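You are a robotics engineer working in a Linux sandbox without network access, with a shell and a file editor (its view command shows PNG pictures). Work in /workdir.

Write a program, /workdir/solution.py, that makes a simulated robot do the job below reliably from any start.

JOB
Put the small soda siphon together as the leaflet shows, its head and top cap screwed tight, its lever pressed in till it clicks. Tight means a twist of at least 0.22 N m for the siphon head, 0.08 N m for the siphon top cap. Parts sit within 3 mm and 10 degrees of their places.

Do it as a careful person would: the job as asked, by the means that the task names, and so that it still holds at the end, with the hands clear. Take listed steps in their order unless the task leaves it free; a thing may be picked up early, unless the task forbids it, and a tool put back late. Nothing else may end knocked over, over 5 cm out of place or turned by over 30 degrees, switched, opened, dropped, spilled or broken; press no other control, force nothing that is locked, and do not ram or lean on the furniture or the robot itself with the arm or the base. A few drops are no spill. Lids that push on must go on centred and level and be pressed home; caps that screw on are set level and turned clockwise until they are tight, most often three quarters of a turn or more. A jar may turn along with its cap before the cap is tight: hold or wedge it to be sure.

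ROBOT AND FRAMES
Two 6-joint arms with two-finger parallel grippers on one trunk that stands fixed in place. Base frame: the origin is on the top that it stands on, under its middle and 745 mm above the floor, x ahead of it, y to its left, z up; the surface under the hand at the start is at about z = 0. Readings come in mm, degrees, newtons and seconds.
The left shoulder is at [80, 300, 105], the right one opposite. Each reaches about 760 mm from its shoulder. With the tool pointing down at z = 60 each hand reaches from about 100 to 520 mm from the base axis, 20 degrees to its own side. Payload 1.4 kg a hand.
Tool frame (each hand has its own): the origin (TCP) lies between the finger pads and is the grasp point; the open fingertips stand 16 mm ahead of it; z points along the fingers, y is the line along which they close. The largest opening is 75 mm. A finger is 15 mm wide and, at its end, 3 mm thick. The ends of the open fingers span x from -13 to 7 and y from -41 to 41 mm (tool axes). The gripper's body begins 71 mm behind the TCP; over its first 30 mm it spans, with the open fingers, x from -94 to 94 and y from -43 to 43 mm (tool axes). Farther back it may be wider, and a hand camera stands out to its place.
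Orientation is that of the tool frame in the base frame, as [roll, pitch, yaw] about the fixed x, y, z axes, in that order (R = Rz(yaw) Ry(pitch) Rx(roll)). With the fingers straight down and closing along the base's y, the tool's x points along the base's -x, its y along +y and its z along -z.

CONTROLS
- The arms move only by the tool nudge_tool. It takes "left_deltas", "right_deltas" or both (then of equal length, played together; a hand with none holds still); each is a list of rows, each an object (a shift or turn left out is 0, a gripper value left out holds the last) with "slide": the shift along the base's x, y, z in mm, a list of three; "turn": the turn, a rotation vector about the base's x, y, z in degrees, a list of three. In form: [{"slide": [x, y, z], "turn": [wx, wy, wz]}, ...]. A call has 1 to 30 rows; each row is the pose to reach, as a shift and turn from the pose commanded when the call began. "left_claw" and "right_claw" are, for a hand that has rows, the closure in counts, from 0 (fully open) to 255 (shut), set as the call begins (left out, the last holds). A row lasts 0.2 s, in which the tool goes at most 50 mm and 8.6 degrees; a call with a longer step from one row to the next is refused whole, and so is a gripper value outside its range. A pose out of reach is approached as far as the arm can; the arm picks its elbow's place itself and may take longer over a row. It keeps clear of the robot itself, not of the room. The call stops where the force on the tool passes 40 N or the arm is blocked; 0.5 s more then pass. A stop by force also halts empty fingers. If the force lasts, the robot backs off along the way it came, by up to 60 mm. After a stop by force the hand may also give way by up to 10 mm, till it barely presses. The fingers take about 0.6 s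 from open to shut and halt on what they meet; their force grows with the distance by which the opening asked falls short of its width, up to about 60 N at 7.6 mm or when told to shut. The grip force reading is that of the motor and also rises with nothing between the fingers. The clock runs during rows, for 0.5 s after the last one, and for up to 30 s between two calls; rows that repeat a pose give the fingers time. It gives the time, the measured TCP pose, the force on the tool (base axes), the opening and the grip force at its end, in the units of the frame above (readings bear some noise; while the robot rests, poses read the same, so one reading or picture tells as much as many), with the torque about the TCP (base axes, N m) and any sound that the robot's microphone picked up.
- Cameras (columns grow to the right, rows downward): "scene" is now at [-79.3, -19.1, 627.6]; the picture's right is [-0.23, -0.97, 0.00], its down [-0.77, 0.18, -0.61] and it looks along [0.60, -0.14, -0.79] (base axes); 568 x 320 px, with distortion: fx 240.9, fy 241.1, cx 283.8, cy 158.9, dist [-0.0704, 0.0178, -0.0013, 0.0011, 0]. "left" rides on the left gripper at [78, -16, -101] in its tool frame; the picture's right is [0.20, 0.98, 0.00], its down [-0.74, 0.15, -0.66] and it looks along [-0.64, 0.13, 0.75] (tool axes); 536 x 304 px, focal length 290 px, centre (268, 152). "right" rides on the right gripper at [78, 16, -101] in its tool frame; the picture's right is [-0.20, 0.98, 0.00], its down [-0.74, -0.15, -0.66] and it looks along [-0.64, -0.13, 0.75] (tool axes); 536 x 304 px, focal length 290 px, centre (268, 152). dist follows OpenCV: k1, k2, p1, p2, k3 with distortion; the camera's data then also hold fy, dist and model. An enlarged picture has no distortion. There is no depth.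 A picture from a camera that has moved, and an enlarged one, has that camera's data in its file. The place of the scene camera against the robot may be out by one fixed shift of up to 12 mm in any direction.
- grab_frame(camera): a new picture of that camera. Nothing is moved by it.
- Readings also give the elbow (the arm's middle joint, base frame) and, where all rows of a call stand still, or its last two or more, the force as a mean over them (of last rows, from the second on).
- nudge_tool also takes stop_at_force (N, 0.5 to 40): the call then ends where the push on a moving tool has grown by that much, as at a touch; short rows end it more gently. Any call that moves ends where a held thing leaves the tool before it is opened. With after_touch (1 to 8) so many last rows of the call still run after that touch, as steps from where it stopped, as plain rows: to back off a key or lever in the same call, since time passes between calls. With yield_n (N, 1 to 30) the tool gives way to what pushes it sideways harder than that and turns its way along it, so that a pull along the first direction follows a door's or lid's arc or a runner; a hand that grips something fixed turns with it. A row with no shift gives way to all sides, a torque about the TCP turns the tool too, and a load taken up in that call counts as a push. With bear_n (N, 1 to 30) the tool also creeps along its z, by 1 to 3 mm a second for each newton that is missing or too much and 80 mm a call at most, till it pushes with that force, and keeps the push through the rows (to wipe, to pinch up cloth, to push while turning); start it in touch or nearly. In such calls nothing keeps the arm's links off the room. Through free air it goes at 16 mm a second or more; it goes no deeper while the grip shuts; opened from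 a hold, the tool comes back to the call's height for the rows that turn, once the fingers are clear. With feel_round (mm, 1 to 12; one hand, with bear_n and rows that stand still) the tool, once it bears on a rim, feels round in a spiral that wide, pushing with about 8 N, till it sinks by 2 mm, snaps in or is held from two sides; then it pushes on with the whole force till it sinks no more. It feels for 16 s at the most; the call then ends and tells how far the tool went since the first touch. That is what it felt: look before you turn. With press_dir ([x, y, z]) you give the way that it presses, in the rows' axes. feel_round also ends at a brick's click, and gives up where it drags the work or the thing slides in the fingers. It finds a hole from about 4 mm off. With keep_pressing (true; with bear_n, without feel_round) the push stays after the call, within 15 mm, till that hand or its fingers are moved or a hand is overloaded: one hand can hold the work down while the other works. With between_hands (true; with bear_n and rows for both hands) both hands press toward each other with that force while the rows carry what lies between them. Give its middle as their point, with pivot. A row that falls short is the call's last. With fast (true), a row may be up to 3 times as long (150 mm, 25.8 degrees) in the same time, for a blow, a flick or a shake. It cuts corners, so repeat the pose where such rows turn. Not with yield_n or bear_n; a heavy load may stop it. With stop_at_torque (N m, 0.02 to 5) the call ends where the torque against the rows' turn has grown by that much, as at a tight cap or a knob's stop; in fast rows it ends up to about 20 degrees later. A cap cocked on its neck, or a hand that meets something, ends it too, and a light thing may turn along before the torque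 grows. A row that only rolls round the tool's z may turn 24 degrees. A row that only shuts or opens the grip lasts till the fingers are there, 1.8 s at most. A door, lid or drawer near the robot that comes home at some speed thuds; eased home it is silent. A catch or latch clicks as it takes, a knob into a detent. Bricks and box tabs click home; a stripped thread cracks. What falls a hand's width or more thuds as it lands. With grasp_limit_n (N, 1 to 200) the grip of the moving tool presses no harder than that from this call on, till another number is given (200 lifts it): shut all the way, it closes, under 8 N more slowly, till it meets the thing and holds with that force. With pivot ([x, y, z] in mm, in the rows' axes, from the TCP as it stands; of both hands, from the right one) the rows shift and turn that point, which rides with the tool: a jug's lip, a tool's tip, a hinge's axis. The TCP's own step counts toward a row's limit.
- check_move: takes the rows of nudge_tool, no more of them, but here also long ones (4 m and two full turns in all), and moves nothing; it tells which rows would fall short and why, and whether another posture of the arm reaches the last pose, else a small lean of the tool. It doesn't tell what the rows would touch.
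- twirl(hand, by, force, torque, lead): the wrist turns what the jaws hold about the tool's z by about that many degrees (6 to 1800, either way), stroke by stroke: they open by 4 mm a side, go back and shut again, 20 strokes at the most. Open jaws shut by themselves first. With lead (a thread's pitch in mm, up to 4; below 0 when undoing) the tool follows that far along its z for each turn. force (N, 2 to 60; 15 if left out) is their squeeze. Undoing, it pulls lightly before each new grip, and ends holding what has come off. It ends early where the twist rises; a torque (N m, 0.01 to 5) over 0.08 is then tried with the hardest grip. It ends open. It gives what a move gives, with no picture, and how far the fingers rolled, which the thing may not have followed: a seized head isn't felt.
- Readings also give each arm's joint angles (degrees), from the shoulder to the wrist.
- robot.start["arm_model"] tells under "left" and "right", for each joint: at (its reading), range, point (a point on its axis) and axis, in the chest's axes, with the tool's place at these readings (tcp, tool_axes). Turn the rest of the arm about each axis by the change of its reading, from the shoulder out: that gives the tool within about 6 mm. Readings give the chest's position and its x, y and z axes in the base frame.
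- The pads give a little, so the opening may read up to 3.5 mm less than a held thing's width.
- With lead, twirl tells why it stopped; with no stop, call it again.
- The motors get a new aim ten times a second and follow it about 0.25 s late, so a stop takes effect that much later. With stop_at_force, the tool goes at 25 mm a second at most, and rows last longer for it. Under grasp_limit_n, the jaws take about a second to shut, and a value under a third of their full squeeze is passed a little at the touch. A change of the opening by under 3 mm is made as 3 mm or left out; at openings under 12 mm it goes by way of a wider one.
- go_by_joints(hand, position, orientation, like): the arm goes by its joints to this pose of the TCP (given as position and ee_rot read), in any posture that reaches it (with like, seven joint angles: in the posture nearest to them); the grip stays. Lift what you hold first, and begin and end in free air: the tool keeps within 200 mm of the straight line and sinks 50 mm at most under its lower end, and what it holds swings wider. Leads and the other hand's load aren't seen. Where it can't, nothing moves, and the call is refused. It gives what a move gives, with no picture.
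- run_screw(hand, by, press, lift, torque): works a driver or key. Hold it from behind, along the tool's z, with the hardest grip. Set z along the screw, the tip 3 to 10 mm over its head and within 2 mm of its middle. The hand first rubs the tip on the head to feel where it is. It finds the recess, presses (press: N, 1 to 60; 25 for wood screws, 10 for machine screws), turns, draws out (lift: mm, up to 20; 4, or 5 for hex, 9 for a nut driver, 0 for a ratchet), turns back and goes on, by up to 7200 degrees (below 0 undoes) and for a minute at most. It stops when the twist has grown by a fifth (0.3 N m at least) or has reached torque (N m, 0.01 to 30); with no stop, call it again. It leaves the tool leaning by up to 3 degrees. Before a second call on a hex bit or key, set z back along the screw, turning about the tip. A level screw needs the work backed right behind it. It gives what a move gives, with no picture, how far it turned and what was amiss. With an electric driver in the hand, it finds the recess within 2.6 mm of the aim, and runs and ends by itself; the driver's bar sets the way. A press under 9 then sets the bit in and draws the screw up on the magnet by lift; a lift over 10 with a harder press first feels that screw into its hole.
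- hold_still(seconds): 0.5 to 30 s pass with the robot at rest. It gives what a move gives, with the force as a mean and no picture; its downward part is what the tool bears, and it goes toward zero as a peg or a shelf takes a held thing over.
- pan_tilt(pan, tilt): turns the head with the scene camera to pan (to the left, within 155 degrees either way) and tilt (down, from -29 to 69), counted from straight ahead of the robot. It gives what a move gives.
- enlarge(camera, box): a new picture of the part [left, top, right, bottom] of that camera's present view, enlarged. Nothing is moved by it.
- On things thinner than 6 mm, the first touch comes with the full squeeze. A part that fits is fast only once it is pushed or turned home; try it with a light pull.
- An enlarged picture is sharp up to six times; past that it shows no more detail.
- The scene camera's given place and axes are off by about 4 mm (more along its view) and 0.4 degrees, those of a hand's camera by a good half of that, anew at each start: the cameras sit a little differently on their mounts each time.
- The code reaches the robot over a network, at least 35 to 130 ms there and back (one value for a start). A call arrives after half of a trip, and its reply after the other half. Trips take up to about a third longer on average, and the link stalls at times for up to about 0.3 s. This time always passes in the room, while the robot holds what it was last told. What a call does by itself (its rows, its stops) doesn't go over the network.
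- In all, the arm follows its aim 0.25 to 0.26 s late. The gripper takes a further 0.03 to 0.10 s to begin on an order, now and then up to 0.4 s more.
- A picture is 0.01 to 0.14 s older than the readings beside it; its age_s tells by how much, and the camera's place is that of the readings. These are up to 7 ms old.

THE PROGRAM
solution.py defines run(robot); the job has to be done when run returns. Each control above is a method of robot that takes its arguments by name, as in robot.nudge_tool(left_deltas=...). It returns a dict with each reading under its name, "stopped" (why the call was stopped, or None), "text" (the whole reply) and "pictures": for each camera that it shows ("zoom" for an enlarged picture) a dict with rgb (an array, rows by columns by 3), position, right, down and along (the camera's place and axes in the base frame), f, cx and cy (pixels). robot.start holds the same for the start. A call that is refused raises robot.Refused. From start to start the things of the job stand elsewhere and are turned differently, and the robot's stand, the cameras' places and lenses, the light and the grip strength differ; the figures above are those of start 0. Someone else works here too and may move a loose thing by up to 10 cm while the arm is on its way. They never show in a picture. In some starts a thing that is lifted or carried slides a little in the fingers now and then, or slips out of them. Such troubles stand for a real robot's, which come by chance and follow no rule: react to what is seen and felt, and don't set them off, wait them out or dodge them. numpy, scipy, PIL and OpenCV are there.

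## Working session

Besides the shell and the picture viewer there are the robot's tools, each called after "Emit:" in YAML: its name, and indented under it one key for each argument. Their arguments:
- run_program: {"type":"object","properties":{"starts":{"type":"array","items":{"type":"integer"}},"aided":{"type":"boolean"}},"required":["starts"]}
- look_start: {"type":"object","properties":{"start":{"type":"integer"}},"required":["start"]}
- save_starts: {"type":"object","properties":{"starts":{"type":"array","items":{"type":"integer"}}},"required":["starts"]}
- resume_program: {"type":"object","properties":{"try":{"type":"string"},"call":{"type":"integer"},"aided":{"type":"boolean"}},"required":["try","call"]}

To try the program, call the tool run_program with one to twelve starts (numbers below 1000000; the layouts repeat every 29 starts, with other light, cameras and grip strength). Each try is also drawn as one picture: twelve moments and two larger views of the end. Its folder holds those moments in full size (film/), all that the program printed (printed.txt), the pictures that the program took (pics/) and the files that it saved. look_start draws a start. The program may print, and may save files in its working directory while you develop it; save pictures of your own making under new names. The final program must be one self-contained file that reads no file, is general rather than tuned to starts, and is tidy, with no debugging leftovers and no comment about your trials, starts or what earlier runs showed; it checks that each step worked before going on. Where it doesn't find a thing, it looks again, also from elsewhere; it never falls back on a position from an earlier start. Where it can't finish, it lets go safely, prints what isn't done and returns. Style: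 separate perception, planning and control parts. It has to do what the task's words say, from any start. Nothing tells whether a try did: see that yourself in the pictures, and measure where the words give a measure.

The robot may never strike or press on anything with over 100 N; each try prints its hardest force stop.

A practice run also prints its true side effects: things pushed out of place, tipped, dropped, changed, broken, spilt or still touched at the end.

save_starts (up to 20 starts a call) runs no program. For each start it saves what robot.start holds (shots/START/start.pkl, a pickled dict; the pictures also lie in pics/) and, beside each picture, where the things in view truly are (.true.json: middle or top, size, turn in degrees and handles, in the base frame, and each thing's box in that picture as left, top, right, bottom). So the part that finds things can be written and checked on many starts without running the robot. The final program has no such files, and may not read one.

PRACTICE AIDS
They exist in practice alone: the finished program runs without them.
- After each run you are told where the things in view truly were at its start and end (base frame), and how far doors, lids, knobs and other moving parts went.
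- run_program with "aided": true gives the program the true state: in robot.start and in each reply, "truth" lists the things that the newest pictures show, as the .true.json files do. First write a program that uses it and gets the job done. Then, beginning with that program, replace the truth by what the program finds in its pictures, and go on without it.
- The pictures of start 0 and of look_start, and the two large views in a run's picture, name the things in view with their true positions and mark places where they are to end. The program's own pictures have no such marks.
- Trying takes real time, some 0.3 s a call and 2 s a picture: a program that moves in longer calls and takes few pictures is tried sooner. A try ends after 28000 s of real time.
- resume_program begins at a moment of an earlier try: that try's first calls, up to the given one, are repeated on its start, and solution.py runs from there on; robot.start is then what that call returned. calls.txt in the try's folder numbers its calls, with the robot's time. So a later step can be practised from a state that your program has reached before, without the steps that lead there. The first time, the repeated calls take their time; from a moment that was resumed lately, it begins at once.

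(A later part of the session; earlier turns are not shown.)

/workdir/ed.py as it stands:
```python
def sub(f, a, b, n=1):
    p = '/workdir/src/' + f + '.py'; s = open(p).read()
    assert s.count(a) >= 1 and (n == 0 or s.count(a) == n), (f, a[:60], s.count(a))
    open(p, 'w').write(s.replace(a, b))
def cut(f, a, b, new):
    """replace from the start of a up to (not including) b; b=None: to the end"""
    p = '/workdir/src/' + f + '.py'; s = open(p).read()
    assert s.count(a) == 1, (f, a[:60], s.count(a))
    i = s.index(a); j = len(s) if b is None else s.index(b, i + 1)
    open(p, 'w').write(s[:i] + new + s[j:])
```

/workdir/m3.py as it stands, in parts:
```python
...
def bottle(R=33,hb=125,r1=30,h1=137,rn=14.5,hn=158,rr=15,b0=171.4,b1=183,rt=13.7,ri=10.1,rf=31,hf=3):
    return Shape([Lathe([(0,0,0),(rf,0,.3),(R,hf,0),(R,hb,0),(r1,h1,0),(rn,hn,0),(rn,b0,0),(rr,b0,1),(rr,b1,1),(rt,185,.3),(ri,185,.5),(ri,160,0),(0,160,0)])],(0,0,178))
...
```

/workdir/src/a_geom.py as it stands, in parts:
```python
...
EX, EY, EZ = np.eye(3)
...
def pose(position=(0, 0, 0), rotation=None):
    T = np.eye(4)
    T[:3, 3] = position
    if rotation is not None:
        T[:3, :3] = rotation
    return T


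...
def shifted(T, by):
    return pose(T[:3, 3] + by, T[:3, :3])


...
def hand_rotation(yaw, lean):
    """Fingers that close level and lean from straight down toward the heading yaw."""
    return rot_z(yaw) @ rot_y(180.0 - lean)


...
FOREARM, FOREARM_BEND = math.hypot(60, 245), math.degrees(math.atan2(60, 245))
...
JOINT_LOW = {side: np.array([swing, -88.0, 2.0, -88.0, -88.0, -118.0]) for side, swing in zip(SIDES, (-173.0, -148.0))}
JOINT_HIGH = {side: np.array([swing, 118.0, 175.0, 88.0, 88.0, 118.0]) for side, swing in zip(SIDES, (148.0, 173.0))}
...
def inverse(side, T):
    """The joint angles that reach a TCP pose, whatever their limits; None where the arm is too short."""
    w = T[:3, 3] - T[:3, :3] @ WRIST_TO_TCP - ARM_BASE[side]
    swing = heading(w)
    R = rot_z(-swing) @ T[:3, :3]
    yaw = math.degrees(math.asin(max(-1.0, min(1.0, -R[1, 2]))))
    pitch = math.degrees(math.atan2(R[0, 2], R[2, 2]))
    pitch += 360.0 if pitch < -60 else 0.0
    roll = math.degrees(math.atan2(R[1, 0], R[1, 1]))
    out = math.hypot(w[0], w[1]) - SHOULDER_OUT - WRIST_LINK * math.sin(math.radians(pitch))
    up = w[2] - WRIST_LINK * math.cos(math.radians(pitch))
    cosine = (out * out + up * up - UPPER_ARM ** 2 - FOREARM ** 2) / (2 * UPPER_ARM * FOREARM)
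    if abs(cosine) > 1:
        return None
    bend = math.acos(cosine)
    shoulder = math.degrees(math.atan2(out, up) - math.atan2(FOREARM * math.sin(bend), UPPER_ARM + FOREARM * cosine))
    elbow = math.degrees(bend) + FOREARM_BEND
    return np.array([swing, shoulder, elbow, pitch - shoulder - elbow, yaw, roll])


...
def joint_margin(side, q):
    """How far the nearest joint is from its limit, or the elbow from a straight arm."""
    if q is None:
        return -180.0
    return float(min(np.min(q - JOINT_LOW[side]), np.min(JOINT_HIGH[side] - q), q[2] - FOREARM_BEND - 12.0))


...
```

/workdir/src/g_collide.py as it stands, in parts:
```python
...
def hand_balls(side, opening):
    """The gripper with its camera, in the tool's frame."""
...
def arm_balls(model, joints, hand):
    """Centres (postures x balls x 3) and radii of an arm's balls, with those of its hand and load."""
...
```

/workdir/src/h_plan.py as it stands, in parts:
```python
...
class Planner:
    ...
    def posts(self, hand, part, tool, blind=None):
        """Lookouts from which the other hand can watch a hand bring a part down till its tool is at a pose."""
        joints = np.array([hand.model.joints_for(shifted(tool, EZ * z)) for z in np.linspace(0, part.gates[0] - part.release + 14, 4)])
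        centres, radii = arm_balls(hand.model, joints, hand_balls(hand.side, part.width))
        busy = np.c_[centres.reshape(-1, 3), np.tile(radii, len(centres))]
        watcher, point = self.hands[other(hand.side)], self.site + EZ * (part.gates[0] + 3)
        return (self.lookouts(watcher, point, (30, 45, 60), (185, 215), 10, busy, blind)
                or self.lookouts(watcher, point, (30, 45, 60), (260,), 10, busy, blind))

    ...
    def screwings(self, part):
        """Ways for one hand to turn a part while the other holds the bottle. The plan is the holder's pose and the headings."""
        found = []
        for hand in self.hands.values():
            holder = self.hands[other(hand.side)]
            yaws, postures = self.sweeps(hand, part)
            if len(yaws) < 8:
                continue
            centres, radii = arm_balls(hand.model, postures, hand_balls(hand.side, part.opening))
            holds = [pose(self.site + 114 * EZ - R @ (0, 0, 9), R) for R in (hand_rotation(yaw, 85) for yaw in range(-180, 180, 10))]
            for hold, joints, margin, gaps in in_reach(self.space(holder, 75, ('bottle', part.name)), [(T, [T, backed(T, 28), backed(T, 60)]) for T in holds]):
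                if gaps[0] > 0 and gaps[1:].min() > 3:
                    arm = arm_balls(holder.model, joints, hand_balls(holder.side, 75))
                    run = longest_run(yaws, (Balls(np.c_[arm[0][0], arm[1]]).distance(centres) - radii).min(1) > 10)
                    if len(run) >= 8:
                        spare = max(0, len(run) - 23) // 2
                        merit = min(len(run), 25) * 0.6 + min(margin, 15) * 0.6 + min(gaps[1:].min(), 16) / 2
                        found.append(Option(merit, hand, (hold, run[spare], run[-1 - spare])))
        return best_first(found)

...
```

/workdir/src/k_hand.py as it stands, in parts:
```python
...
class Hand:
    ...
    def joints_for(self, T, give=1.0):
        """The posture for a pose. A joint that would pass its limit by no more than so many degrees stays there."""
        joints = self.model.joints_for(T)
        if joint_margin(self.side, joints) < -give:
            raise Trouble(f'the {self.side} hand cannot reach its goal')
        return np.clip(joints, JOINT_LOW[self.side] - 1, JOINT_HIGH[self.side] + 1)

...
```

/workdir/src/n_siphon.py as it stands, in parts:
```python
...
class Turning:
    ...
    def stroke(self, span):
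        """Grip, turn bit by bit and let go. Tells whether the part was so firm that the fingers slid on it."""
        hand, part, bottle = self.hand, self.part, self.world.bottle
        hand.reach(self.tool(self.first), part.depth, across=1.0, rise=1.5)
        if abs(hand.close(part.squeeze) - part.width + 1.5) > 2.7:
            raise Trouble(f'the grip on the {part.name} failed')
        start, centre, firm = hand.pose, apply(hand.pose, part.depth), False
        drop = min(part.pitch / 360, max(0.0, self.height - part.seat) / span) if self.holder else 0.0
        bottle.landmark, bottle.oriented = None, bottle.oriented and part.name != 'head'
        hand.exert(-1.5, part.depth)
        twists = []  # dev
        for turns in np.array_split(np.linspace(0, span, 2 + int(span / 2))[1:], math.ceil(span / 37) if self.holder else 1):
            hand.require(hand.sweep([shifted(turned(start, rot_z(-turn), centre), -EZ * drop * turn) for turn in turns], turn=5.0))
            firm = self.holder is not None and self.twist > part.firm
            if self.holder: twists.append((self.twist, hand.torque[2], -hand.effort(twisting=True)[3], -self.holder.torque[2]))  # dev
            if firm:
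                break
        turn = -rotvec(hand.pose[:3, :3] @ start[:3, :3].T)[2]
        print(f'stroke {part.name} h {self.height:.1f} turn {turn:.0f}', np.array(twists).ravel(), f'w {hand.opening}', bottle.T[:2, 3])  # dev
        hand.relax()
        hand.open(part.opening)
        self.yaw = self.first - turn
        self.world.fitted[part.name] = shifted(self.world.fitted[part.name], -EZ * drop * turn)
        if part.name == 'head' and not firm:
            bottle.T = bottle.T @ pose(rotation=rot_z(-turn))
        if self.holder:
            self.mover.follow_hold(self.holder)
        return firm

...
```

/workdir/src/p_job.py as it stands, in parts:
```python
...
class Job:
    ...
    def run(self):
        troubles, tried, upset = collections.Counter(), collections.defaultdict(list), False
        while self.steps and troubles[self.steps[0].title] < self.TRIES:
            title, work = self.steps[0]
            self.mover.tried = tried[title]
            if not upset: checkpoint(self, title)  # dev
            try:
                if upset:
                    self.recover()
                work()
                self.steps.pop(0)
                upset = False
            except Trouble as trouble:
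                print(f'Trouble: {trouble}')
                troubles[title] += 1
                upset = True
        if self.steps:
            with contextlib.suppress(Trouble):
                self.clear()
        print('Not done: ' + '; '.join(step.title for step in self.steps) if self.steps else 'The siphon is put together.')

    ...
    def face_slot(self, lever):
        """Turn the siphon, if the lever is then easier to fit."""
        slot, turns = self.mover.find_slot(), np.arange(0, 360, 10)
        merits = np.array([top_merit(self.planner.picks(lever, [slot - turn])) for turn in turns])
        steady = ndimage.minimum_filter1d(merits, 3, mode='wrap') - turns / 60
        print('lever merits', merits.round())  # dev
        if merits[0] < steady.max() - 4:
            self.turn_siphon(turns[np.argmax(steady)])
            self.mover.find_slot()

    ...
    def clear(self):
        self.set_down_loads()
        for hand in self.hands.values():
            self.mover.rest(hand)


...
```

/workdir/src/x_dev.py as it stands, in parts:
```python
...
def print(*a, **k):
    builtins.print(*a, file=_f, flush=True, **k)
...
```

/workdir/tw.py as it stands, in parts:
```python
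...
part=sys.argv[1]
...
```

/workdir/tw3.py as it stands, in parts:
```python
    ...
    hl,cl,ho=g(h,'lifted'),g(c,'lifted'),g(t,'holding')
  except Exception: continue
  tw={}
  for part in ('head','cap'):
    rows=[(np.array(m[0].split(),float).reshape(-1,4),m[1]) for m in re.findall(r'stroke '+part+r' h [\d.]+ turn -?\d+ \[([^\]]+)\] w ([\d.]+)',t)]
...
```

```bash
cd /workdir && cat src/m_moves.py
```

```text
# =====================================================================================
# Control: moving through the room, picking up and putting down
# =====================================================================================

class Mover:
    """The two arms at work among the things. Each of its moves leaves the hands in free air, also where it fails."""

    def __init__(self, robot):
        self.link = Link(robot)
        self.world = World()
        self.calibration = Calibration()
        self.hands = {side: Hand(self.link, self.calibration.models[side]) for side in SIDES}
        self.eyes = Eyes(self.link, self.hands, self.calibration, self.world)
        self.planner = Planner(self.world, self.hands)
        self.tried, self.held_at = [], None

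    def partner(self, hand):
        return self.hands[other(hand.side)]

    @staticmethod
    def rise(hand, height=285.0):
        """Straight up from whatever is between the fingers, leaning no more than the wrist needs."""
        start, lean, poses = hand.pose, 0.0, []
        axis = direction(heading(start[:3, 3] - ARM_BASE[hand.side]) - 90)
        for z in np.arange(start[2, 3] + 5, height, 5.0):
            while True:
                T = pose((*start[:2, 3], z), rot(axis * lean) @ start[:3, :3])
                if joint_margin(hand.side, hand.model.joints_for(T)) > 3 or lean > 60:
                    break
                lean += 0.5
            poses.append(T)
        if poses:
            hand.require(hand.sweep(poses, speed=25.0))

    def drive(self, hand, goal):
        """Take an arm to a posture on a free path, if there is one. Tells whether there was."""
        space = self.planner.space(hand, busy=self.partner(hand).arm_balls())
        gaps = space.gaps(goal)[0]
        for margin in (22.0, 9.0) if gaps[-2] > -3 and gaps.min() > -9 else ():
            path = plan_path(space, hand.joints, goal, margin)
            if path is not None:
                hand.travel(path)
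                return True
        return False

    def go(self, hand, goal):
        """Take an arm to a posture. An idle partner makes way."""
        partner, there = self.partner(hand), hand.arm_balls(goal)
        crowded = (Balls(partner.arm_balls()).distance(there[:, :3]) - there[:, 3]).min() < 55
        if crowded and partner.idle or not self.drive(hand, goal):
            if partner.idle:
                self.rest(partner, there)
            if not self.drive(hand, goal):
                raise Trouble(f'there is no free path for the {hand.side} arm')

    def rest(self, hand, shun=None):
        goal = self.planner.rests(hand, shun)
        if np.abs(goal - hand.joints).max() > 4 and not self.drive(hand, goal):
            raise Trouble(f'the {hand.side} arm cannot get out of the way')

    def confirm(self, hand, thing, reach=None):
        if not self.eyes.sight(hand, thing, reach):
            thing.suspect = True
            raise Trouble(f'the {thing.name} is not where it was')

    def round_siphon(self, height):
        """The cameras that may show the siphon at a height: first all as they stand, then each hand's from lookouts."""
        yield SIDES + ('scene',)
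        point, blind = self.planner.site + EZ * height, None
        for hand in list(self.hands.values()) * 2:
            busy = self.partner(hand).arm_balls()
            for lookout in self.planner.lookouts(hand, point, (25, 35, 45), (190, 220), 12, busy, blind)[:1] if hand.idle else ():
                hand.open()
                self.go(hand, lookout.plan)
                blind = heading(point - self.eyes.camera(hand.side).eye)
                yield (hand.side,)

    def find_seated(self, thing, guess):
        """The pose of a part that should sit on the siphon, seen from as many lookouts as it takes; or None."""
        poses = (self.eyes.seated(thing, cameras[:2], guess) for cameras in self.round_siphon(max(guess[2, 3], 170) - 5))
        return next((T for T in poses if T is not None), None)

    def find_slot(self):
        """The heading of the slot for the lever. If that is in doubt, it is seen from as many lookouts as it takes."""
        if not self.world.bottle.oriented:
            for hand in self.hands.values():
                if hand.load is not None:
                    self.rest(hand)
            if not any(map(self.eyes.find_spout, self.round_siphon(205))):
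                self.world.bottle.suspect = True
                raise Trouble('the spout cannot be seen')
        return slot_heading(self.world)

    def look_down_on(self, thing, hands):
        """Bring the camera of a free hand over a thing, where its known height tells how far away it is. Gives the hand, or None."""
        point, lookouts = apply(thing.T, thing.shape.middle), []
        for hand in (hand for hand in hands if hand.load is None):
            busy = None if self.partner(hand).idle else self.partner(hand).arm_balls()
            lookouts += self.planner.lookouts(hand, point, (0, 12, 24, 33), (210, 260), 25, busy)
        for _, hand, joints in best_first(lookouts)[:1]:
            hand.open()
            self.go(hand, joints)
            if thing.name == 'tube' and self.world.things['stand'].T is not None:
                self.eyes.glance(hand, self.world.things['stand'])
            return hand
        return None

    def approach(self, thing, choose):
        """Bring a hand before the best of some grasps, and choose anew by what it sees from there. Gives the hand and the grasp."""
        def standoff(option):
            return backed(thing.T @ option.plan.tool, option.plan.part.standoff)

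        hand, earlier = self.look_down_on(thing, [option.hand for option in choose()[:1]]), list(self.tried)
        if hand is not None:
            self.confirm(hand, thing)
        for visit in range(4):
            options = best_first(option._replace(merit=option.merit - wariness(earlier, option.hand, standoff(option))) for option in choose())
            if not options:
                break
            for option in options if visit else ():
                if option.hand is hand and option.merit > options[0].merit - 6 and np.all(np.less(gap(hand.pose, standoff(option)), (28, 20))):
                    return hand, option.plan
            merit, hand, grasp = options[0]
            print('approach', thing.name, hand.side, len(options), f'merit {merit:.0f} lean {grasp.lean}', hand.model.joints_for(thing.T @ grasp.tool))  # dev
            self.tried.append((hand, standoff(options[0])))
            hand.open(grasp.part.opening)
            self.go(hand, hand.joints_for(standoff(options[0])))
            self.confirm(hand, thing)
            reach = Balls(moved_balls(thing.T @ grasp.tool, hand.balls()))
            for neighbour in self.world.loose():
                balls = self.world.balls_of(neighbour)
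                if 2 < neighbour.doubt and (reach.distance(balls[:, :3]) - balls[:, 3]).min() < neighbour.doubt + 2:
                    self.eyes.glance(hand, neighbour)
        thing.suspect = thing.dim = thing.dim or not thing.body.vivid
        raise Trouble(f'there is no way to grip the {thing.name}')

    def pick(self, thing, choose):
        """Pick a thing up from the table by one of the grasps that choose offers. Gives the hand and the grasp."""
        hand, grasp = self.approach(thing, choose)
        part = grasp.part
        hand.open(part.opening)
        try:
            hand.line(backed(thing.T @ grasp.tool, part.standoff - 26))
            self.confirm(hand, thing, 5)
            hand.reach(thing.T @ grasp.tool, part.depth, across=0.7, rise=0.7, speed=8)
            state(hand, 'at grasp')  # dev
            self.grip(hand, thing, part)
        except Trouble:
            thing.suspect, thing.landmark = True, None
            hand.open(part.opening)
            hand.line(backed(hand.pose, part.standoff))
            raise
        hand.line(shifted(hand.pose, EZ * part.lift), speed=8)
        state(hand, 'lifted')  # dev
        self.check_load(hand)
        return hand, grasp

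    @staticmethod
    def grip(hand, thing, part):
        in_hand = inv(hand.pose) @ thing.T
        if part.name == 'seal':
            hand.pinch(part.width - 3.5)
            in_hand = in_hand @ pose(rotation=rot_z(heading(in_hand[1, :3]) - 90))
            thing.shape = Squashed(thing.body.shape, (hand.opening + 1.8) / part.width)
        elif not part.width - 5 < hand.close(part.squeeze) < part.width + 3:
            state(hand, 'bad grip')  # dev
            raise Trouble(f'the grip on the {thing.name} failed')
        thing.in_hand = shifted(in_hand, -EY * apply(in_hand, part.grip)[1])
        thing.T = thing.landmark = thing.scene_ray = None
        hand.load, hand.width = thing, hand.opening
        hand.exert(part.weight, apply(thing.in_hand, thing.body.centre))

    def check_load(self, hand):
        """See how a hand holds its load now. If that is gone, the hand opens."""
        thing = hand.load
        seen = hand.holds and (self.eyes.inspect(hand) or self.eyes.inspect(hand, 14.0))
        if not seen:
            self.link.call('hold_still', seconds=1.0)
        if not hand.holds or not seen and thing.name == 'seal':
            hand.open(thing.part.opening)
            thing.lose()
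            raise Trouble(f'the {thing.name} has left the hand')
        return seen

    def put_down(self, hand, part, T):
        """Set the load down at a pose on the table, from a little above it. If that is no resting pose, it has to be found anew."""
        thing = hand.load
        self.check_load(hand)
        hand.reach(shifted(T, 5 * EZ) @ inv(thing.in_hand), across=2.0, speed=8)
        hand.line(shifted(T, -2.5 * EZ) @ inv(thing.in_hand), speed=5, keep_lag=True)
        state(hand, 'put down')  # dev
        hand.relax()
        thing.place(settled(thing.body, hand.pose @ thing.in_hand), 4.0)
        thing.shape = thing.body.shape
        hand.open(part.opening)
        hand.line(backed(hand.pose, part.standoff))
        if gap(T, settled(thing.body, T))[1] > 5:
            thing.lose()
        else:
            self.confirm(hand, thing)

    def carry_bottle(self, site):
        hand, grasp = self.pick(self.world.bottle, lambda: self.planner.carries(site))
        if self.partner(hand).idle:
            self.rest(self.partner(hand), hand.arm_balls(np.array([hand.joints_for(T @ grasp.tool) for T in grasp.sequel])))
        route = [T @ inv(hand.load.in_hand) for T in grasp.sequel]
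        hand.line(route[0])
        hand.require(hand.sweep([blend(a, b, t) for a, b in zip(route, route[1:]) for t in (0.25, 0.5, 0.75, 1)], speed=20, turn=5))
        self.put_down(hand, grasp.part, pose(site, rot_z(heading(grasp.sequel[-1][:3, 0]))))

    def reset(self, thing):
        """Lay a thing down elsewhere, turned so that it can be picked for fitting."""
        hand, grasp = self.pick(thing, lambda: self.planner.resettings(thing))
        self.go(hand, hand.joints_for(shifted(grasp.sequel @ grasp.tool, EZ * grasp.part.lift)))
        self.put_down(hand, grasp.part, grasp.sequel)

    def turn_over(self, thing):
        hand, grasp = self.pick(thing, lambda: self.planner.turnovers(thing))
        self.lay_down(hand, grasp.part)

    def drag(self, thing):
        """Move a thing over the table with the tips of the shut fingers. It has to be found anew after that."""
        hand, grasp = self.approach(thing, lambda: self.planner.drags(thing))
        start = thing.T @ grasp.tool
        try:
            hand.line(backed(start, 25))
            hand.reach(start, (0, 0, 14), across=1.5, speed=8)
            hand.line(shifted(start, grasp.sequel), speed=5)
        finally:
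            thing.place(shifted(thing.T, 0.9 * (hand.pose - start)[:3, 3] * (1, 1, 0)), 15.0)
            thing.landmark, thing.dim, thing.tumbled = None, True, True
            hand.line(backed(shifted(hand.pose, -0.08 * grasp.sequel), 50))

    def lay_down(self, hand, part=None):
        """Get rid of a hand's load, gently."""
        part = part or hand.load.part
        if self.partner(hand).idle:
            self.rest(self.partner(hand))
        for _, _, T in self.planner.riddances(hand)[:3]:
            if self.drive(hand, hand.joints_for(shifted(T, EZ * part.lift) @ inv(hand.load.in_hand))):
                return self.put_down(hand, part, T)
        raise Trouble(f'there is no place to lay the {part.name} down')

    @contextlib.contextmanager
    def holding(self, hand, hold):
        """Hold the bottle by its body meanwhile."""
        bottle, hold = self.world.bottle, shifted(hold, -self.planner.site)
        hand.open()
        self.go(hand, hand.joints_for(backed(shifted(hold, self.planner.site), 60)))
        self.confirm(hand, bottle)
        try:
            hand.line(backed(shifted(hold, self.planner.site), 45))
            hand.reach(shifted(hold, self.planner.site), speed=8)
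            if abs(hand.close(40) - bottle.part.width + 1) > 5:
                raise Trouble('the grip on the bottle failed')
            hand.relax()
            state(hand, 'holding')  # dev
            bottle.landmark = None
            self.take_hold(hand)
            try:
                yield
            finally:
                hand.relax()
                self.follow_hold(hand)
        finally:
            bottle.landmark, bottle.doubt = None, 4.0
            hand.open()
            hand.line(backed(hand.pose, 60))

    def take_hold(self, hand):
        """Take down which point of a hand that holds the bottle is on the bottle's axis."""
        self.held_at = apply(inv(hand.pose), self.planner.site + EZ * hand.pose[2, 3])

    def follow_hold(self, hand):
        """A holding arm gives way. Take down where it has the bottle now."""
        self.world.bottle.T = pose(apply(hand.pose, self.held_at) * (1, 1, 0), self.world.bottle.T[:3, :3])
```

```bash
cd /workdir && cat src/k_hand.py; cat build.sh final.sh
```

```text
# =====================================================================================
# Control: the link to the robot and the two hands
# =====================================================================================

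class Trouble(Exception):
    """A step has gone wrong. It can be tried again after a new look."""


class Link:
    """The robot's tools, and the newest readings that they gave."""

    def __init__(self, robot):
        self.robot, self.heard = robot, []
        self.note(robot.start)

    def note(self, reply):
        self.readings = reply
        self.poses = {side: read_pose(side, reply) for side in SIDES}

    def call(self, tool, **arguments):
        try:
            reply = getattr(self.robot, tool)(**arguments)
        except self.robot.Refused as refusal:
            raise Trouble(f'{tool} was refused: {refusal}') from None
        if 'clock' in reply:
            self.note(reply)
            reply['stopped'] = reply['stopped'] or next((line for line in reply['text'].splitlines() if 'out of reach' in line), None)
        if reply.get('heard'):
            self.heard.append(reply['heard'])
        return reply


def eased(costs):
    """Indices into a path, whose steps cost so many rows each, for rows that start and end gently."""
    total = np.cumsum(np.r_[0.0, costs])
    count = 1
    while True:
        k = np.arange(count) + 0.75
        rates = np.minimum(1.0, np.minimum(k, k[::-1]) / 2.0)
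        if rates.sum() >= total[-1]:
            return np.interp(np.cumsum(rates) / rates.sum() * total[-1], total + 1e-9 * np.arange(len(total)), np.arange(len(total)))
        count += 1


class Hand:
    """An arm with its gripper. Poses are true ones, as far as the calibration knows; the aim is the joints' command."""

    PLAY = 0.11

    def __init__(self, link, model):
        self.link, self.model, self.side = link, model, model.side
        self.aim = self.read
        self.play = 0.0
        self.claw = 0
        self.load, self.width = None, 0.0
        self.push, self.push_point, self.twist = np.zeros(3), np.zeros(3), 0.0

    @property
    def read(self):
        return inverse(self.side, self.link.poses[self.side])

    @property
    def joints(self):
        return self.read + (self.play, 0, 0, 0, 0, 0)

    @property
    def pose(self):
        return self.model.true_pose(self.joints)

    @property
    def opening(self):
        return self.link.readings[self.side + '_grip_width']

    @property
    def idle(self):
        return self.load is None and self.claw < 255

    @property
    def holds(self):
        """Whether the fingers are still as far apart as their load kept them."""
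        return self.opening > self.width - min(4.0, self.width / 2)

    @property
    def force(self):
        return np.array(self.link.readings[self.side + '_contact_force'], float)

    @property
    def torque(self):
        return np.array(self.link.readings[self.side + '_wrist_torque'], float)

    @property
    def lag(self):
        """How far the TCP is from where its aim should hold it: large where something is in the way."""
        return self.link.poses[self.side][:3, 3] - forward(self.side, self.aim - self.lead(self.read))[:3, 3]

    @property
    def hindrance(self):
        """How much of the lag is more than friction accounts for."""
        return norm(self.lag) - 7 - max(0.0, outreach(self.side, self.aim) - 400) / 25

    @property
    def strain(self):
        """How far the joints trail their aim, beyond what the hand's push accounts for."""
        return self.aim - self.joints - self.lead(self.joints)

    def lead(self, joints):
        """How far the aim must be ahead of the soft joints for the hand's push and its twist about the upright."""
        if not self.push.any() and not self.twist:
            return np.zeros(6)
        return levers(self.side, joints, self.push_point) @ np.r_[self.push, 0, 0, self.twist] / JOINT_SPRING

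    def exert(self, up=0.0, point=(0, 0, 0), twist=0.0):
        """From the next move on, push upward with so many newtons at a point of the tool's frame, and twist."""
        self.push, self.push_point, self.twist = up * EZ, np.array(point, float), twist

    def effort(self, point=(0, 0, 0), twisting=False):
        """The force with which a point of the tool's frame pushes on the room, and the twist, by the strain of the joints."""
        A = levers(self.side, self.read, point)[:, [0, 1, 2, 5] if twisting else [0, 1, 2]]
        strain = (self.aim - self.read) * JOINT_SPRING
        return np.linalg.lstsq(A / JOINT_FRICTION[:, None], strain / JOINT_FRICTION, rcond=None)[0]

    def balls(self, bare=False):
        """The balls of the hand and, unless it is taken bare, of its load."""
        own = hand_balls(self.side, self.opening)
        return own if bare or self.load is None else np.vstack([own, moved_balls(self.load.in_hand, self.load.body.balls)])

    def arm_balls(self, joints=None, bare=False):
        """The balls of the whole arm as it stands, or in some postures."""
        centres, radii = arm_balls(self.model, self.joints if joints is None else joints, self.balls(bare))
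        return np.c_[centres.reshape(-1, 3), np.tile(radii, len(centres))]

    def joints_for(self, T, give=1.0):
        """The posture for a pose. A joint that would pass its limit by no more than so many degrees stays there."""
        joints = self.model.joints_for(T)
        if joint_margin(self.side, joints) < -give:
            raise Trouble(f'the {self.side} hand cannot reach its goal')
        return np.clip(joints, JOINT_LOW[self.side] - 1, JOINT_HIGH[self.side] + 1)

    def send(self, aims, **options):
        """One call, with a row for each aim. Gives the reply."""
        start, before = forward(self.side, self.aim), self.read[0]
        rows = [{'slide': (T[:3, 3] - start[:3, 3]).tolist(), 'turn': rotvec(T[:3, :3] @ start[:3, :3].T).tolist()}
                for T in (forward(self.side, aim) for aim in aims)]
        reply = self.link.call('nudge_tool', **{self.side + '_deltas': rows}, **options)
        for swing in np.diff([before] + [aim[0] + before - self.aim[0] for aim in aims[:-1]] + [self.read[0]]):
            self.play = float(np.clip(self.play - swing, -self.PLAY, self.PLAY))
        self.aim = self.read if reply['stopped'] or 'bear_n' in options else aims[-1]
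        return reply

    def follow(self, path, speed=36.0, turn=7.5, **options):
        """Run through a dense path of aims at so many millimetres and degrees a row. Gives why it stopped, or None."""
        path = np.array(path)
        poses = [forward(self.side, aim) for aim in path]
        costs = np.array([max(np.divide(gap(a, b), (speed, turn))) for a, b in zip(poses, poses[1:])])
        costs = np.maximum(costs, np.abs(np.diff(path, axis=0)).max(1) / 10.0)
        calls = math.ceil(costs.sum() / 24 + 1e-6)
        ends = np.minimum(np.searchsorted(np.cumsum(costs), costs.sum() * np.arange(1, calls + 1) / calls) + 1, len(costs))
        for first, last in zip(np.r_[0, ends[:-1]], ends):
            at = first + eased(costs[first:last])
            stopped = self.send(np.stack([np.interp(at, np.arange(len(path)), q) for q in path.T], 1), **options)['stopped']
            if stopped:
                return stopped
        return None

    def require(self, stopped):
        if stopped:
            raise Trouble(f'the {self.side} hand was stopped: {stopped}')

    def travel(self, corners, speed=36.0):
        """Follow a planned path through free air."""
        path = np.vstack([between_joints(a, b, 8.0)[1:] for a, b in zip(corners, corners[1:])])
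        self.require(self.follow([self.aim] + [joints + self.lead(joints) for joints in path], speed))
        if self.hindrance > 2:
            self.send([self.aim])
        if self.hindrance > 2:
            self.aim = self.read
            raise Trouble(f'the {self.side} hand fell short of its goal')

    def sweep(self, poses, keep_lag=False, give=1.0, **options):
        """Go through closely spaced poses. The joints' present lag is kept, or fades out."""
        lag = self.strain
        fade = np.ones(len(poses)) if keep_lag else np.linspace(1, 0, len(poses) + 1)[1:]
        path = [self.joints_for(T, give) for T in poses]
        return self.follow([self.aim] + [q + self.lead(q) + lag * share for q, share in zip(path, fade)], **options)

    def line(self, goal, speed=12.0, keep_lag=False):
        """Go straight to a pose, or as nearly as the joints' limits allow."""
        start = self.pose
        count = 1 + int(max(np.divide(gap(start, goal), (5.0, 2.0))))
        self.require(self.sweep([blend(start, goal, (k + 1) / count) for k in range(count)], keep_lag, 8.0, speed=speed, turn=5.0))

    def miss(self, goal, point=(0, 0, 0)):
        """From a point of the tool's frame to where it would be with the hand at the goal."""
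        return apply(goal, point) - apply(self.pose, point)

    def reach(self, goal, point=(0, 0, 0), across=0.6, rise=1.0, speed=12.0):
        """Go to a pose in a straight line, and creep till a point of the tool's frame is that near to its place.
        The joints stick and slip, so their lag is averaged over the tries, and the later tries ask for less."""
        joints, trim = self.joints_for(goal), 0.0
        if max(np.divide(gap(self.pose, goal), (4.0, 2.0))) > 1:
            self.line(goal, speed)
        for attempt in range(18):
            miss = self.miss(goal, point)
            if max(norm(miss[:2]) / across, abs(miss[2]) / rise, gap(self.pose, goal)[1] / 0.9) < max(1.0, attempt / 8):
                return
            if self.hindrance > 0:
                self.line(self.pose)
                break
            trim = (trim + self.strain) / 2
            self.require(self.send([joints + self.lead(joints) + trim + 0.3 * (joints - self.joints)])['stopped'])
        if norm(self.miss(goal, point)) > 4:
            raise Trouble(f'the {self.side} hand is held back')

    def set_claw(self, counts, **options):
        self.claw = counts
        return self.send([self.aim], **{self.side + '_claw': counts}, **options)

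    def relax(self, keep_weight=False):
        """Stop pushing, and stay."""
        if not (keep_weight and self.load):
            self.exert()
        self.line(self.pose, 8.0)

    def open(self, width=75.0):
        self.load = None
        self.exert()
        counts = round(255 * (1 - width / 75.0))
        if counts != self.claw:
            self.set_claw(counts, grasp_limit_n=200)

    def pinch(self, width):
        """Bring the fingers to an opening, as for a soft thing that any set force would crush."""
        self.open(width)
        self.send([self.aim])

    def close(self, force):
        """Shut the fingers with that force, and wait till they rest. Gives the opening."""
        self.set_claw(255, grasp_limit_n=force)
        for _ in range(4):
            before = self.opening
            self.send([self.aim])
            if abs(self.opening - before) < 0.5:
                break
        return self.opening
cd /workdir; cat src/[a-w]_*.py src/x_dev.py exp.py > solution.py; python3 -m py_compile solution.py
cd /workdir && cat src/[a-w]_*.py | grep -v '  # dev$' > solution.py && python3 -c "import ast;ast.parse(open('solution.py').read())"
```

```bash
cd /workdir && rm -rf bak/src_077 && cp -r src bak/src_077 && cat > e1.py <<'EOF'
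from ed import *
sub('a_geom', """    if abs(cosine) > 1:
        return None
    bend = math.acos(cosine)
""", """    if abs(cosine) > 1.005:
        return None
    cosine = max(-1.0, min(1.0, cosine))
    bend = math.acos(cosine)
""")
sub('a_geom', """    return float(min(np.min(q - JOINT_LOW[side]), np.min(JOINT_HIGH[side] - q), q[2] - FOREARM_BEND - 12.0))
""", """    bend = q[2] - FOREARM_BEND - 12.0
    return float(min(np.min(q - JOINT_LOW[side]), np.min(JOINT_HIGH[side] - q), bend, 0.65 * bend))
""")
sub('h_plan', """        joints = np.array([hand.model.joints_for(shifted(tool, EZ * z)) for z in np.linspace(0, part.gates[0] - part.release + 14, 4)])
        centres, radii = arm_balls(hand.model, joints, hand_balls(hand.side, part.width))
""", """        rises = np.linspace(0, part.gates[0] - part.release + 14, 4)
        postures = [hand.model.joints_for(shifted(tool, EZ * rise)) for rise in rises]
        if any(joints is None for joints in postures):
            return []
        centres, radii = arm_balls(hand.model, np.array(postures), hand_balls(hand.side, part.width))
""")
sub('h_plan', """            holds = [pose(self.site + 114 * EZ - R @ (0, 0, 9), R) for R in (hand_rotation(yaw, 85) for yaw in range(-180, 180, 10))]
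""", """            holds = [pose(self.site + 104 * EZ - R @ (0, 0, 9), R) for R in (hand_rotation(yaw, 85) for yaw in range(-180, 180, 10))]
""")
sub('p_job', """            except Trouble as trouble:
                print(f'Trouble: {trouble}')
""", """            except Exception as trouble:
                if not isinstance(trouble, Trouble): import traceback; print(traceback.format_exc())  # dev
                print(f'Trouble: {trouble}')
""")
sub('p_job', """            with contextlib.suppress(Trouble):
                self.clear()
        print(""", """            with contextlib.suppress(Exception):
                self.clear()
        print(""")
sub('p_job', """            yield
        except Trouble:
            self.steps[:0]""", """            yield
        except Exception:
            self.steps[:0]""")
sub('n_siphon', """        except Trouble:
            self.bottle.oriented = False""", """        except Exception:
            self.bottle.oriented = False""")
sub('m_moves', """        except Trouble:
            thing.suspect, thing.landmark = True, None""", """        except Exception:
            thing.suspect, thing.landmark = True, None""")
EOF
python3 e1.py; cat src/c_parts.py; cat tw.py
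```

```text
# =====================================================================================
# The parts. Each has its origin at its foot and z upward, as it sits in the siphon
# =====================================================================================

def _spout(*body):
    """The parts of the head that are not round: the spout and, opposite it, the slot for the lever."""
    course = [(14, 0, 25.5), (41.25, 0, 28.6), (46.25, 0, 26.7), (55.05, 0, 12.1)]
    spout = [rod(a, b, 4.65, end) for a, b, end in zip(course, course[1:], (0, 0, 1))]
    lines = [[(-12.6, -3.1, 46), (-12.6, 3.1, 46)]]
    for y in (-3.1, 3.1):
        lines += [[(-12.6, y, 46), (-12.6, y, 59)], [(-12.6, y, 59), (-8, y, 59)]]
    return Shape(list(body) + spout, (0, 0, 35), box(-20, -4, -3.1, 3.1, 46, 70) if body else None, lines)


def _lever():
    ring = Lathe([(3.1, 0, 0), (7, 0, 1), (7, 5, 1), (3.7, 5, 0.5), (3.1, 4.4, 1)])
    ends = [[(x, -6.7, 0.1), (x, 6.7, 0.1), (x, 6.7, top), (x, -6.7, top)] for x, top in ((20.7, 9.1), (58.8, 13.4))]
    return Shape([ring, box(6, 21, -2.45, 2.45, 0, 5), Block(*ends, 0.6)], (22, 0, 4))


_HUB = Lathe([(0, 25, 0), (15.3, 25, 0), (15.3, 1.2, 1), (16.3, 0, 0.6), (20, 0, 1), (20, 30, 1), (13, 33, 0.7),
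              (13, 59, 1), (8.7, 59, 0.8), (8, 58, 0.4), (8, 34, 0), (0, 34, 0)])
SHAPES = {
    'bottle': Shape([Lathe([(0, 0, 0), (31, 0, 0.3), (33, 3, 0), (33, 121, 0), (28.8, 137, 0), (14.1, 156.6, 0), (14.1, 172, 0),
                            (14.9, 172, 1), (14.9, 183.5, 0.7), (14.3, 185, 0.5), (9.3, 185, 0.4), (9, 160, 0), (0, 160, 0)])],
                    (0, 0, 178)),
    'seal': Shape([Lathe([(4.5, 0, 0), (8.5, 0, 1), (8.5, 6, 0), (14, 6, 1), (14, 11, 1), (5.6, 11, 0.7), (4.5, 10, 1)])], (0, 0, 8)),
    'tube': Shape([Lathe([(0, 0, 0), (2.8, 0, 1), (4, 4, 0), (4, 165, 0), (10.8, 165, 1), (10.8, 168, 1), (6, 168, 0.5), (6, 175, 0.5),
                          (5, 176, 0.5), (0, 176, 0)])], (0, 0, 168)),
    'head': _spout(_HUB),
    'hub': Shape([_HUB], (0, 0, 35)),
    'spout': Group([(_spout(), np.eye(4))], [(_spout(_HUB), np.eye(4))], (0, 0, 35)),
    'plunger': Shape([Lathe([(0, 0, 0), (6.8, 0, 1), (6.8, 3, 0), (7, 3, 1), (7, 12.2, 1), (2.55, 12.2, 0.5), (2.55, 37.1, 0.5),
                             (1.7, 38, 0.5), (0, 38, 0)])], (0, 0, 15)),
    'lever': _lever(),
    'spring': Shape([Coil(5.3, 0.75, [(0, 0.75), (0.75, 1.05), (5.2, 13.95), (5.95, 14.25)])], (0, 0, 7.5)),
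    'spring hull': Shape([Lathe([(0, 0, 0), (6, 0, 0), (6, 15, 0), (0, 15, 0)])], (0, 0, 7.5)),
    'cap': Shape([Lathe([(0, 0, 0), (17, 0, 1), (17, 23.2, 1), (12, 25.7, 0), (6, 27.4, 0), (0, 28, 0)])], (0, 0, 14)),
    'stand': Shape([Lathe([(0, 0, 0), (40, 0, 1), (40, 10, 0.5), (38, 12, 0.5), (21, 12, 0.5), (21, 50, 1), (5, 50, 0.5)])], (0, 0, 25)),
}


def finger_shape(opening, edges=False):
    """Both fingers in the tool's frame: as a cover for what lies behind them, or with the edges that their camera sees."""
    solids, lines = [], []
    for s in (-1, 1):
        def at(x, out, z):
            return x, s * (opening / 2 + out), z

        def section(back, z, inner, outer):
            return [at(back, inner, z), at(6.3, inner, z), at(6.3, outer, z), at(back, outer, z)]
        if edges:
            outer = [at(5.85, 2.75, 14.3), at(5.85, 7.5, -12.2), at(5.9, 25.1, -54.3), at(5.9, 25.1, -62.2)]
            lines += list(zip(outer, outer[1:]))
            if opening > 40:
                lines += [(at(5.85, -0.4, 14.3), at(-7.7, 0, 14.3)), (at(-7.7, 0, 14.3), at(-42, 1.65, -25.7))]
        else:
            middle = section(-31, -12, 0.5, 8.2)
            solids += [Block(section(-7.7, 15, -0.4, 3.2), middle, 0), Block(middle, section(-75, -62, 2.5, 29), 0)]
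    return Shape(solids or [box(0, 1, 0, 1, -200, -199, 0)], (0, 0, -5), lines=lines)


def _stack(radius, low, high, step=None):
    heights = np.linspace(low, high, max(2, int((high - low) / (step or 0.8 * radius)) + 2))
    return [(0, 0, z, radius) for z in heights]


def _wreath(radius, size, z, count=8):
    return [(*(radius - size) * direction(360 * k / count)[:2], z, size) for k in range(count)]


def _rest(height, tilt=0.0, roll=0.0):
    return pose((0, 0, height), rot_y(tilt) @ rot_z(roll))


class Body:
    """How a thing looks and lies: the balls that cover it, its tint against the table, its area in view and its resting poses.
    The first of these are the usual ones; from the awkward last ones it cannot be picked up for fitting."""

    def __init__(self, name, balls, tint, area, rests, centre, usual=1, awkward=0):
        self.name, self.shape, self.balls = name, SHAPES[name], np.array(balls, float)
        self.tint, self.area, self.rests, self.centre = np.array(tint), area, rests, np.array(centre, float)
        self.usual, self.unusual = rests[:usual], rests[usual:]
        self.handy = self.unusual if name == 'tube' else rests[:len(rests) - awkward]
        self.round, self.vivid = name not in ('head', 'lever'), norm(tint) > 0.3
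        self.radius = float(np.max(np.linalg.norm(self.balls[:, :3] - self.centre, axis=1) + self.balls[:, 3]))


BODIES = {body.name: body for body in [
    Body('bottle', _stack(34, 30, 118, 15) + _wreath(34, 12, 11) + [(0, 0, 140, 22)] + _stack(15.5, 160, 172) + _wreath(15.5, 6, 180, 6),
         tint=(-1.0, 0.14), area=8000, rests=[_rest(0)], centre=(0, 0, 80)),
    Body('stand', _wreath(40, 7, 6, 16) + _wreath(28, 9, 6) + _wreath(21, 10, 22, 6) + _wreath(21, 10, 42, 6),
         tint=(0.42, 0.07), area=4500, rests=[_rest(0)], centre=(0, 0, 18)),
    Body('tube', _stack(4.5, 4.5, 160, 8) + [(0, 0, 167, 11)],
         tint=(-0.17, 0), area=1500, rests=[_rest(12), _rest(3.8, 87.6)], centre=(0, 0, 100)),
    Body('head', _wreath(20.5, 9, 8) + _wreath(20.5, 9, 23) + _stack(13.5, 36, 47) + _wreath(13.5, 5, 55, 6)
         + [(26, 0, 26.5, 5), (35, 0, 27.5, 5), (44, 0, 28, 5), (49, 0, 22, 5), (53.5, 0, 14.5, 5.5)],
         tint=(-0.25, 0), area=2000, centre=(3, 0, 25), usual=4, awkward=1,
         rests=[_rest(26.5, 103.6, 69), _rest(26.5, 103.6, -69), _rest(20, 89.5, 73), _rest(20, 89.5, -73), _rest(0), _rest(59, 180)]),
    Body('cap', _wreath(17.3, 8, 7.5) + _wreath(17.3, 8, 18) + [(0, 0, 17, 11)],
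         tint=(0.8, -0.44), area=1200, rests=[_rest(0), _rest(17, 90), _rest(28, 180)], centre=(0, 0, 14), awkward=1),
    Body('lever', _wreath(7.2, 3, 2.5, 5) + [(11, 0, 2.5, 3.5), (17, 0, 2.5, 3.5)] + [(x, 0, 6.5, 7.5) for x in (26, 35, 44, 54)],
         tint=(0.8, -0.44), area=750, centre=(31, 0, 6), awkward=3,
         rests=[_rest(0), _rest(6.9, 90, 90), _rest(6.9, 90, -90), _rest(6.7, 173.6, 180)]),
    Body('seal', _wreath(14, 4, 7.5) + [(0, 0, 5.5, 5.5)],
         tint=(0.77, -0.21), area=550, rests=[_rest(0), _rest(14, 90), _rest(11, 180)], centre=(0, 0, 7), awkward=2),
    Body('plunger', [(0, 0, 6.5, 7.5)] + _stack(3, 15, 35, 5),
         tint=(0.97, 0.3), area=300, rests=[_rest(0), _rest(7, 90), _rest(9, 100)], centre=(0, 0, 13)),
    Body('spring', _wreath(7, 2.5, 2.5, 6) + _wreath(7, 2.5, 7.5, 6) + _wreath(7, 2.5, 12.5, 6),
         tint=(-0.2, 0), area=170, rests=[_rest(0), _rest(6, 90)], centre=(0, 0, 7.5)),
]}


class Part:
    """How a part is handled. Its grip point meets the tool's point depth. Heights are those of its foot on the standing
    bottle: its seat in the end, the narrow gates that it passes on the way down, where it is released, and its berth after that.
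    The fingers may point so steeply against its axis, and close along a line with so much of its x, y and z."""

    def __init__(self, name, width, grip, depth, squeeze, leans=(), seat=0.0, gates=(), release=0.0, **more):
        self.name, self.body = name, BODIES[name]
        self.width, self.grip, self.depth = width, np.array(grip, float), np.array(depth, float)
        self.squeeze, self.leans, self.seat, self.gates, self.release = squeeze, leans, seat, gates, release
        self.opening = more.get('opening', min(75.0, width + 22.0))
        self.standoff, self.lift = more.get('standoff', 50.0), more.get('lift', 25.0)
        self.steepest, self.slant = more.get('steepest', 110), more.get('slant', (1, 1, 0.05))
        self.weight, self.pitch, self.firm = (more.get(key, 0.0) for key in ('weight', 'pitch', 'firm'))
        self.berth = release if self.pitch else seat


PARTS = {part.name: part for part in [
    Part('bottle', 66, (0, 0, 106), (-1, 0, 5), 50, (60, 68, 76), weight=3.8, standoff=70, lift=20),
    Part('seal', 28, (0, 0, 9.2), (2, 0, 12.5), 15, (26, 32, 38), seat=179, gates=(185,), release=181.5),
    Part('tube', 21.6, (0, 0, 166.5), (0, 0, 9), 30, (70, 76, 64), seat=25, gates=(190,), release=35, lift=60),
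    Part('head', 26, (0, 0, 49), (-1, 0, 8), 58, (40, 50, 60), seat=172.5, gates=(201, 190), release=181, weight=0.7, pitch=3, firm=0.25, opening=44),
    Part('plunger', 5.1, (0, 0, 33.5), (1, 0, 10.5), 20, (36, 41, 47), seat=205, gates=(231.5,), release=209),
    Part('lever', 13.2, (30, 0, 8), (1, 0, 12), 45, (36, 41, 47), seat=218, gates=(243, 231.5), release=222, slant=(0.05, 1, 0.05)),
    Part('spring', 12, (0, 0, 12), (1.5, 0, 11.5), 12, (36, 41, 47), seat=223, gates=(243,), release=227),
    Part('cap', 34, (0, 0, 21), (-1, 0, 7), 20, (38, 44, 52), seat=224, gates=(243, 231.5), release=228.5, pitch=1.5, firm=0.19, opening=50),
]}
SPARE_GRIPS = [
    Part('bottle', 29.8, (0, 0, 175), (-1, 0, 6), 50, (45, 30, 60, 15), weight=3.8, lift=20),
    Part('seal', 28, (0, 0, 6), (2, 0, 12.5), 15, opening=40, steepest=180),
    *[Part('tube', 8, (0, 0, z), (1, 0, 11), 30, opening=24, steepest=180) for z in (60, 105, 150)],
    Part('head', 40, (0, 0, 9), (-1, 0, 8), 45, opening=58, steepest=180, weight=0.7),
    Part('plunger', 14, (0, 0, 7), (1, 0, 11), 20, opening=26, steepest=180),
    Part('lever', 14, (0, 0, 4), (1, 0, 13), 30, opening=25, slant=(0.3, 1, 0.15)),
    Part('lever', 12.5, (45, 0, 6), (1, 0, 12), 45, opening=26, steepest=180, slant=(0.05, 1, 1)),
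    Part('lever', 5, (11, 0, 2.5), (1, 0, 13), 30, opening=20, steepest=180, slant=(0.05, 1, 1)),
    Part('lever', 59, (26, 0, 3), (1, 0, 13), 20, opening=75, steepest=180, slant=(1, 0.05, 0.15)),
    Part('spring', 12, (0, 0, 9), (1.5, 0, 11.5), 12, opening=23, steepest=180),
    Part('cap', 34, (0, 0, 10), (-1, 0, 9), 20, opening=46, steepest=180),
]
COVERED = {'head': ('seal', 'tube'), 'cap': ('plunger', 'spring')}
WITH_PLAY = {'lever': 'lever', 'spring': 'spring hull'}
ORDER = ('seal', 'tube', 'head', 'plunger', 'lever', 'spring', 'cap')
import glob,re,numpy as np,sys
np.set_printoptions(precision=2,suppress=True,linewidth=220)
part=sys.argv[1]
for f in sorted(glob.glob('runs/07[01268]*/out.txt')):
    L=[l for l in open(f) if l.startswith('stroke '+part) and '[]' not in l]
    rows=[]
    for l in L:
        m=re.match(r'stroke \w+ h ([\d.]+) turn (-?\d+) \[([^\]]*)\]',l)
        if not m: continue
        v=np.array(m.group(3).split(),float).reshape(-1,4)
        rows.append((float(m.group(1)),v[:,0].mean(),v[:,0].max(),len(v)))
    if rows: print(f.split('/')[1][:12].ljust(12),' '.join(f'{int(round(100*r[1])):2d}'+('*' if r[2]>(0.19 if part=='cap' else 0.25) else ' ') for r in rows[:30]))
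```

```bash
cd /workdir && cat > e1.py <<'EOF'
from ed import *
sub('n_siphon', """        for turns in np.array_split(np.linspace(0, span, 2 + int(span / 2))[1:], math.ceil(span / 37) if self.holder else 1):
""", """        stops = span * np.array((0, 0.4, 0.52, 0.64, 1) if self.holder else (0, 1))
        for begin, end in zip(stops, stops[1:]):
            turns = np.linspace(begin, end, 2 + int((end - begin) / 2))[1:]
""")
EOF
python3 e1.py; sh build.sh; python3 tw.py cap | tail -30; python3 tw.py head | tail -14
```

```text
071_start33   6   7   7   8   8   9   9   8   7   7   8   5  21* 34* 39*
071_start39   6   6   4   4   6   3   8  10   5   5   2  16  16* 21* 16  26* 21* 24*
071_start40   1   3   0   0   2   2   1   2   2   0   1   2  13* 28* 32*
071_start42  11   9   6   9  12   9  10  11  12  11  13  15* 17  18  18* 20*
071_start44   8   3   6   5  10   5   6   3   7  10   6   5  37* 29* 25*
071_start45   5   6   4   2   7   9   5   5   5   7   8   7   6  20* 19  28*
071_start46   9   9   5   8  10   9   8   9   9   9   9  12   7  22* 37* 32*
076_start38   5   9   8   6   8   7   4   2   5   5   8  -1  18* 40* 33*
076_start41   9   6   6   6   5   7   4   2   4   5   6   3  16* 20* 20*
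076_start43   5   8   4   8   3   2   6   5   6   6   6   5  38* 41* 39*
076_start48   6   9   6   8   8   6   6   8   9   6   9   9  20* 23* 29*
076_start49   4   4   4   6   6   3   5   5   4   5   5   7  20* 18* 18*
076_start50   7   8   5   7   7   8   9   7   9   6   7  11  34* 30* 32*
076_start51   7  11   6   8   5  10   7   8   8   8   8   8  12  28* 30* 29*
076_start53   5  10   7   7   3   6   7   7   6   7   7  15* 28* 30*
076_start55  10  10  12  12   9   8   8   8  10   8   9   7  14* 20* 22*
076_start58   3   2   2   4   6   2   3   7   6   5   3  11* 29* 28*
076_start59   5   9   4   3   6   6  10   8   9   5   7  13* 29* 34*
076_start60   7   9   7   8   5   8   8   6   8   8   9   9   9  24* 24* 26*
078_start74   2   4   1   6   4   4   5   1   3   4   3   6  16* 14  15  17* 14  16  16  10  16  15  15  16  17* 14  18* 18* 16  17*
078_start75   7   7   8   5   6   5   9   5   9   7   6   8   6  16* 27* 32*
078_start76   4   5   2   2   0   5   3   3   6   3   2  11* 25* 23*
078_start77   4   4   4   5   3   4   6   6   5   4   5   4   4  14  28* 25* 27*
078_start78   8   7   7   7   3   4   5   1   5   7   4   6  11  10  13  13  16  10  14  11  14  14  10  15  16  20* 18* 14  20* 19 
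078_start79   8   8   9   8   7   6   7   8   8  10   8  14* 28* 38*
078_start80   7   6   8   9   7   8   4   8   7   7   7  13* 28* 19 
078_start82   9  12  12  11   8  12  11  12  10  11  12  18* 33* 27*
078_start83   5   3   2   1  -1   4   2   1   0   0   0   2  18* 24* 25*
078_start84   5   4   6   6   6   6   6   6   5   9   6   6  15* 28* 27*
078_start86   7   5   7   3   4   7   5   9   5   7   8  17* 34* 33*
076_start59   9   8   9   7  11  13   7   5   9   5  24* 37* 38*
076_start60   4   8   8   7   6   6   9   5   6   8   5   6  40* 37* 39*
078_start74   3   8   7   5   3   4   6   6   5   4  17* 52* 53*
078_start75   5   7  10   6   8   7   8   9   8   4  25   7  10  56* 51* 51*
078_start76   7   6  11   7  10   5   7   4   5  11  10  40* 43* 48*
078_start77   5   6   5   6   8   4   6   7   5   9   9  22* 44* 44*
078_start78   8   7   5   5   6   6   7   7  10   9   6  33* 32* 34*
078_start79   4   7   3   5   9   7   4   4   4   5  15* 41* 45*
078_start80   8   8   9  10   9  11   6  11   6  11  13  18* 57* 35*
078_start82  10  11  11  10   9  29* 11  11  13  13  13  23* 61* 66*
078_start83   7   8  11   6   9   9   8   6   9   9  20* 50* 40*
078_start84   8   9   9   7  10   8   7   9   8   5   9  25* 52* 48*
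078_start86  11   7  12   8   9   9   9  10  18*  8   9  30* 36* 29*
078_start87   7  12  10  10   8   9   6   9   6   8   6  25* 30* 30*
```

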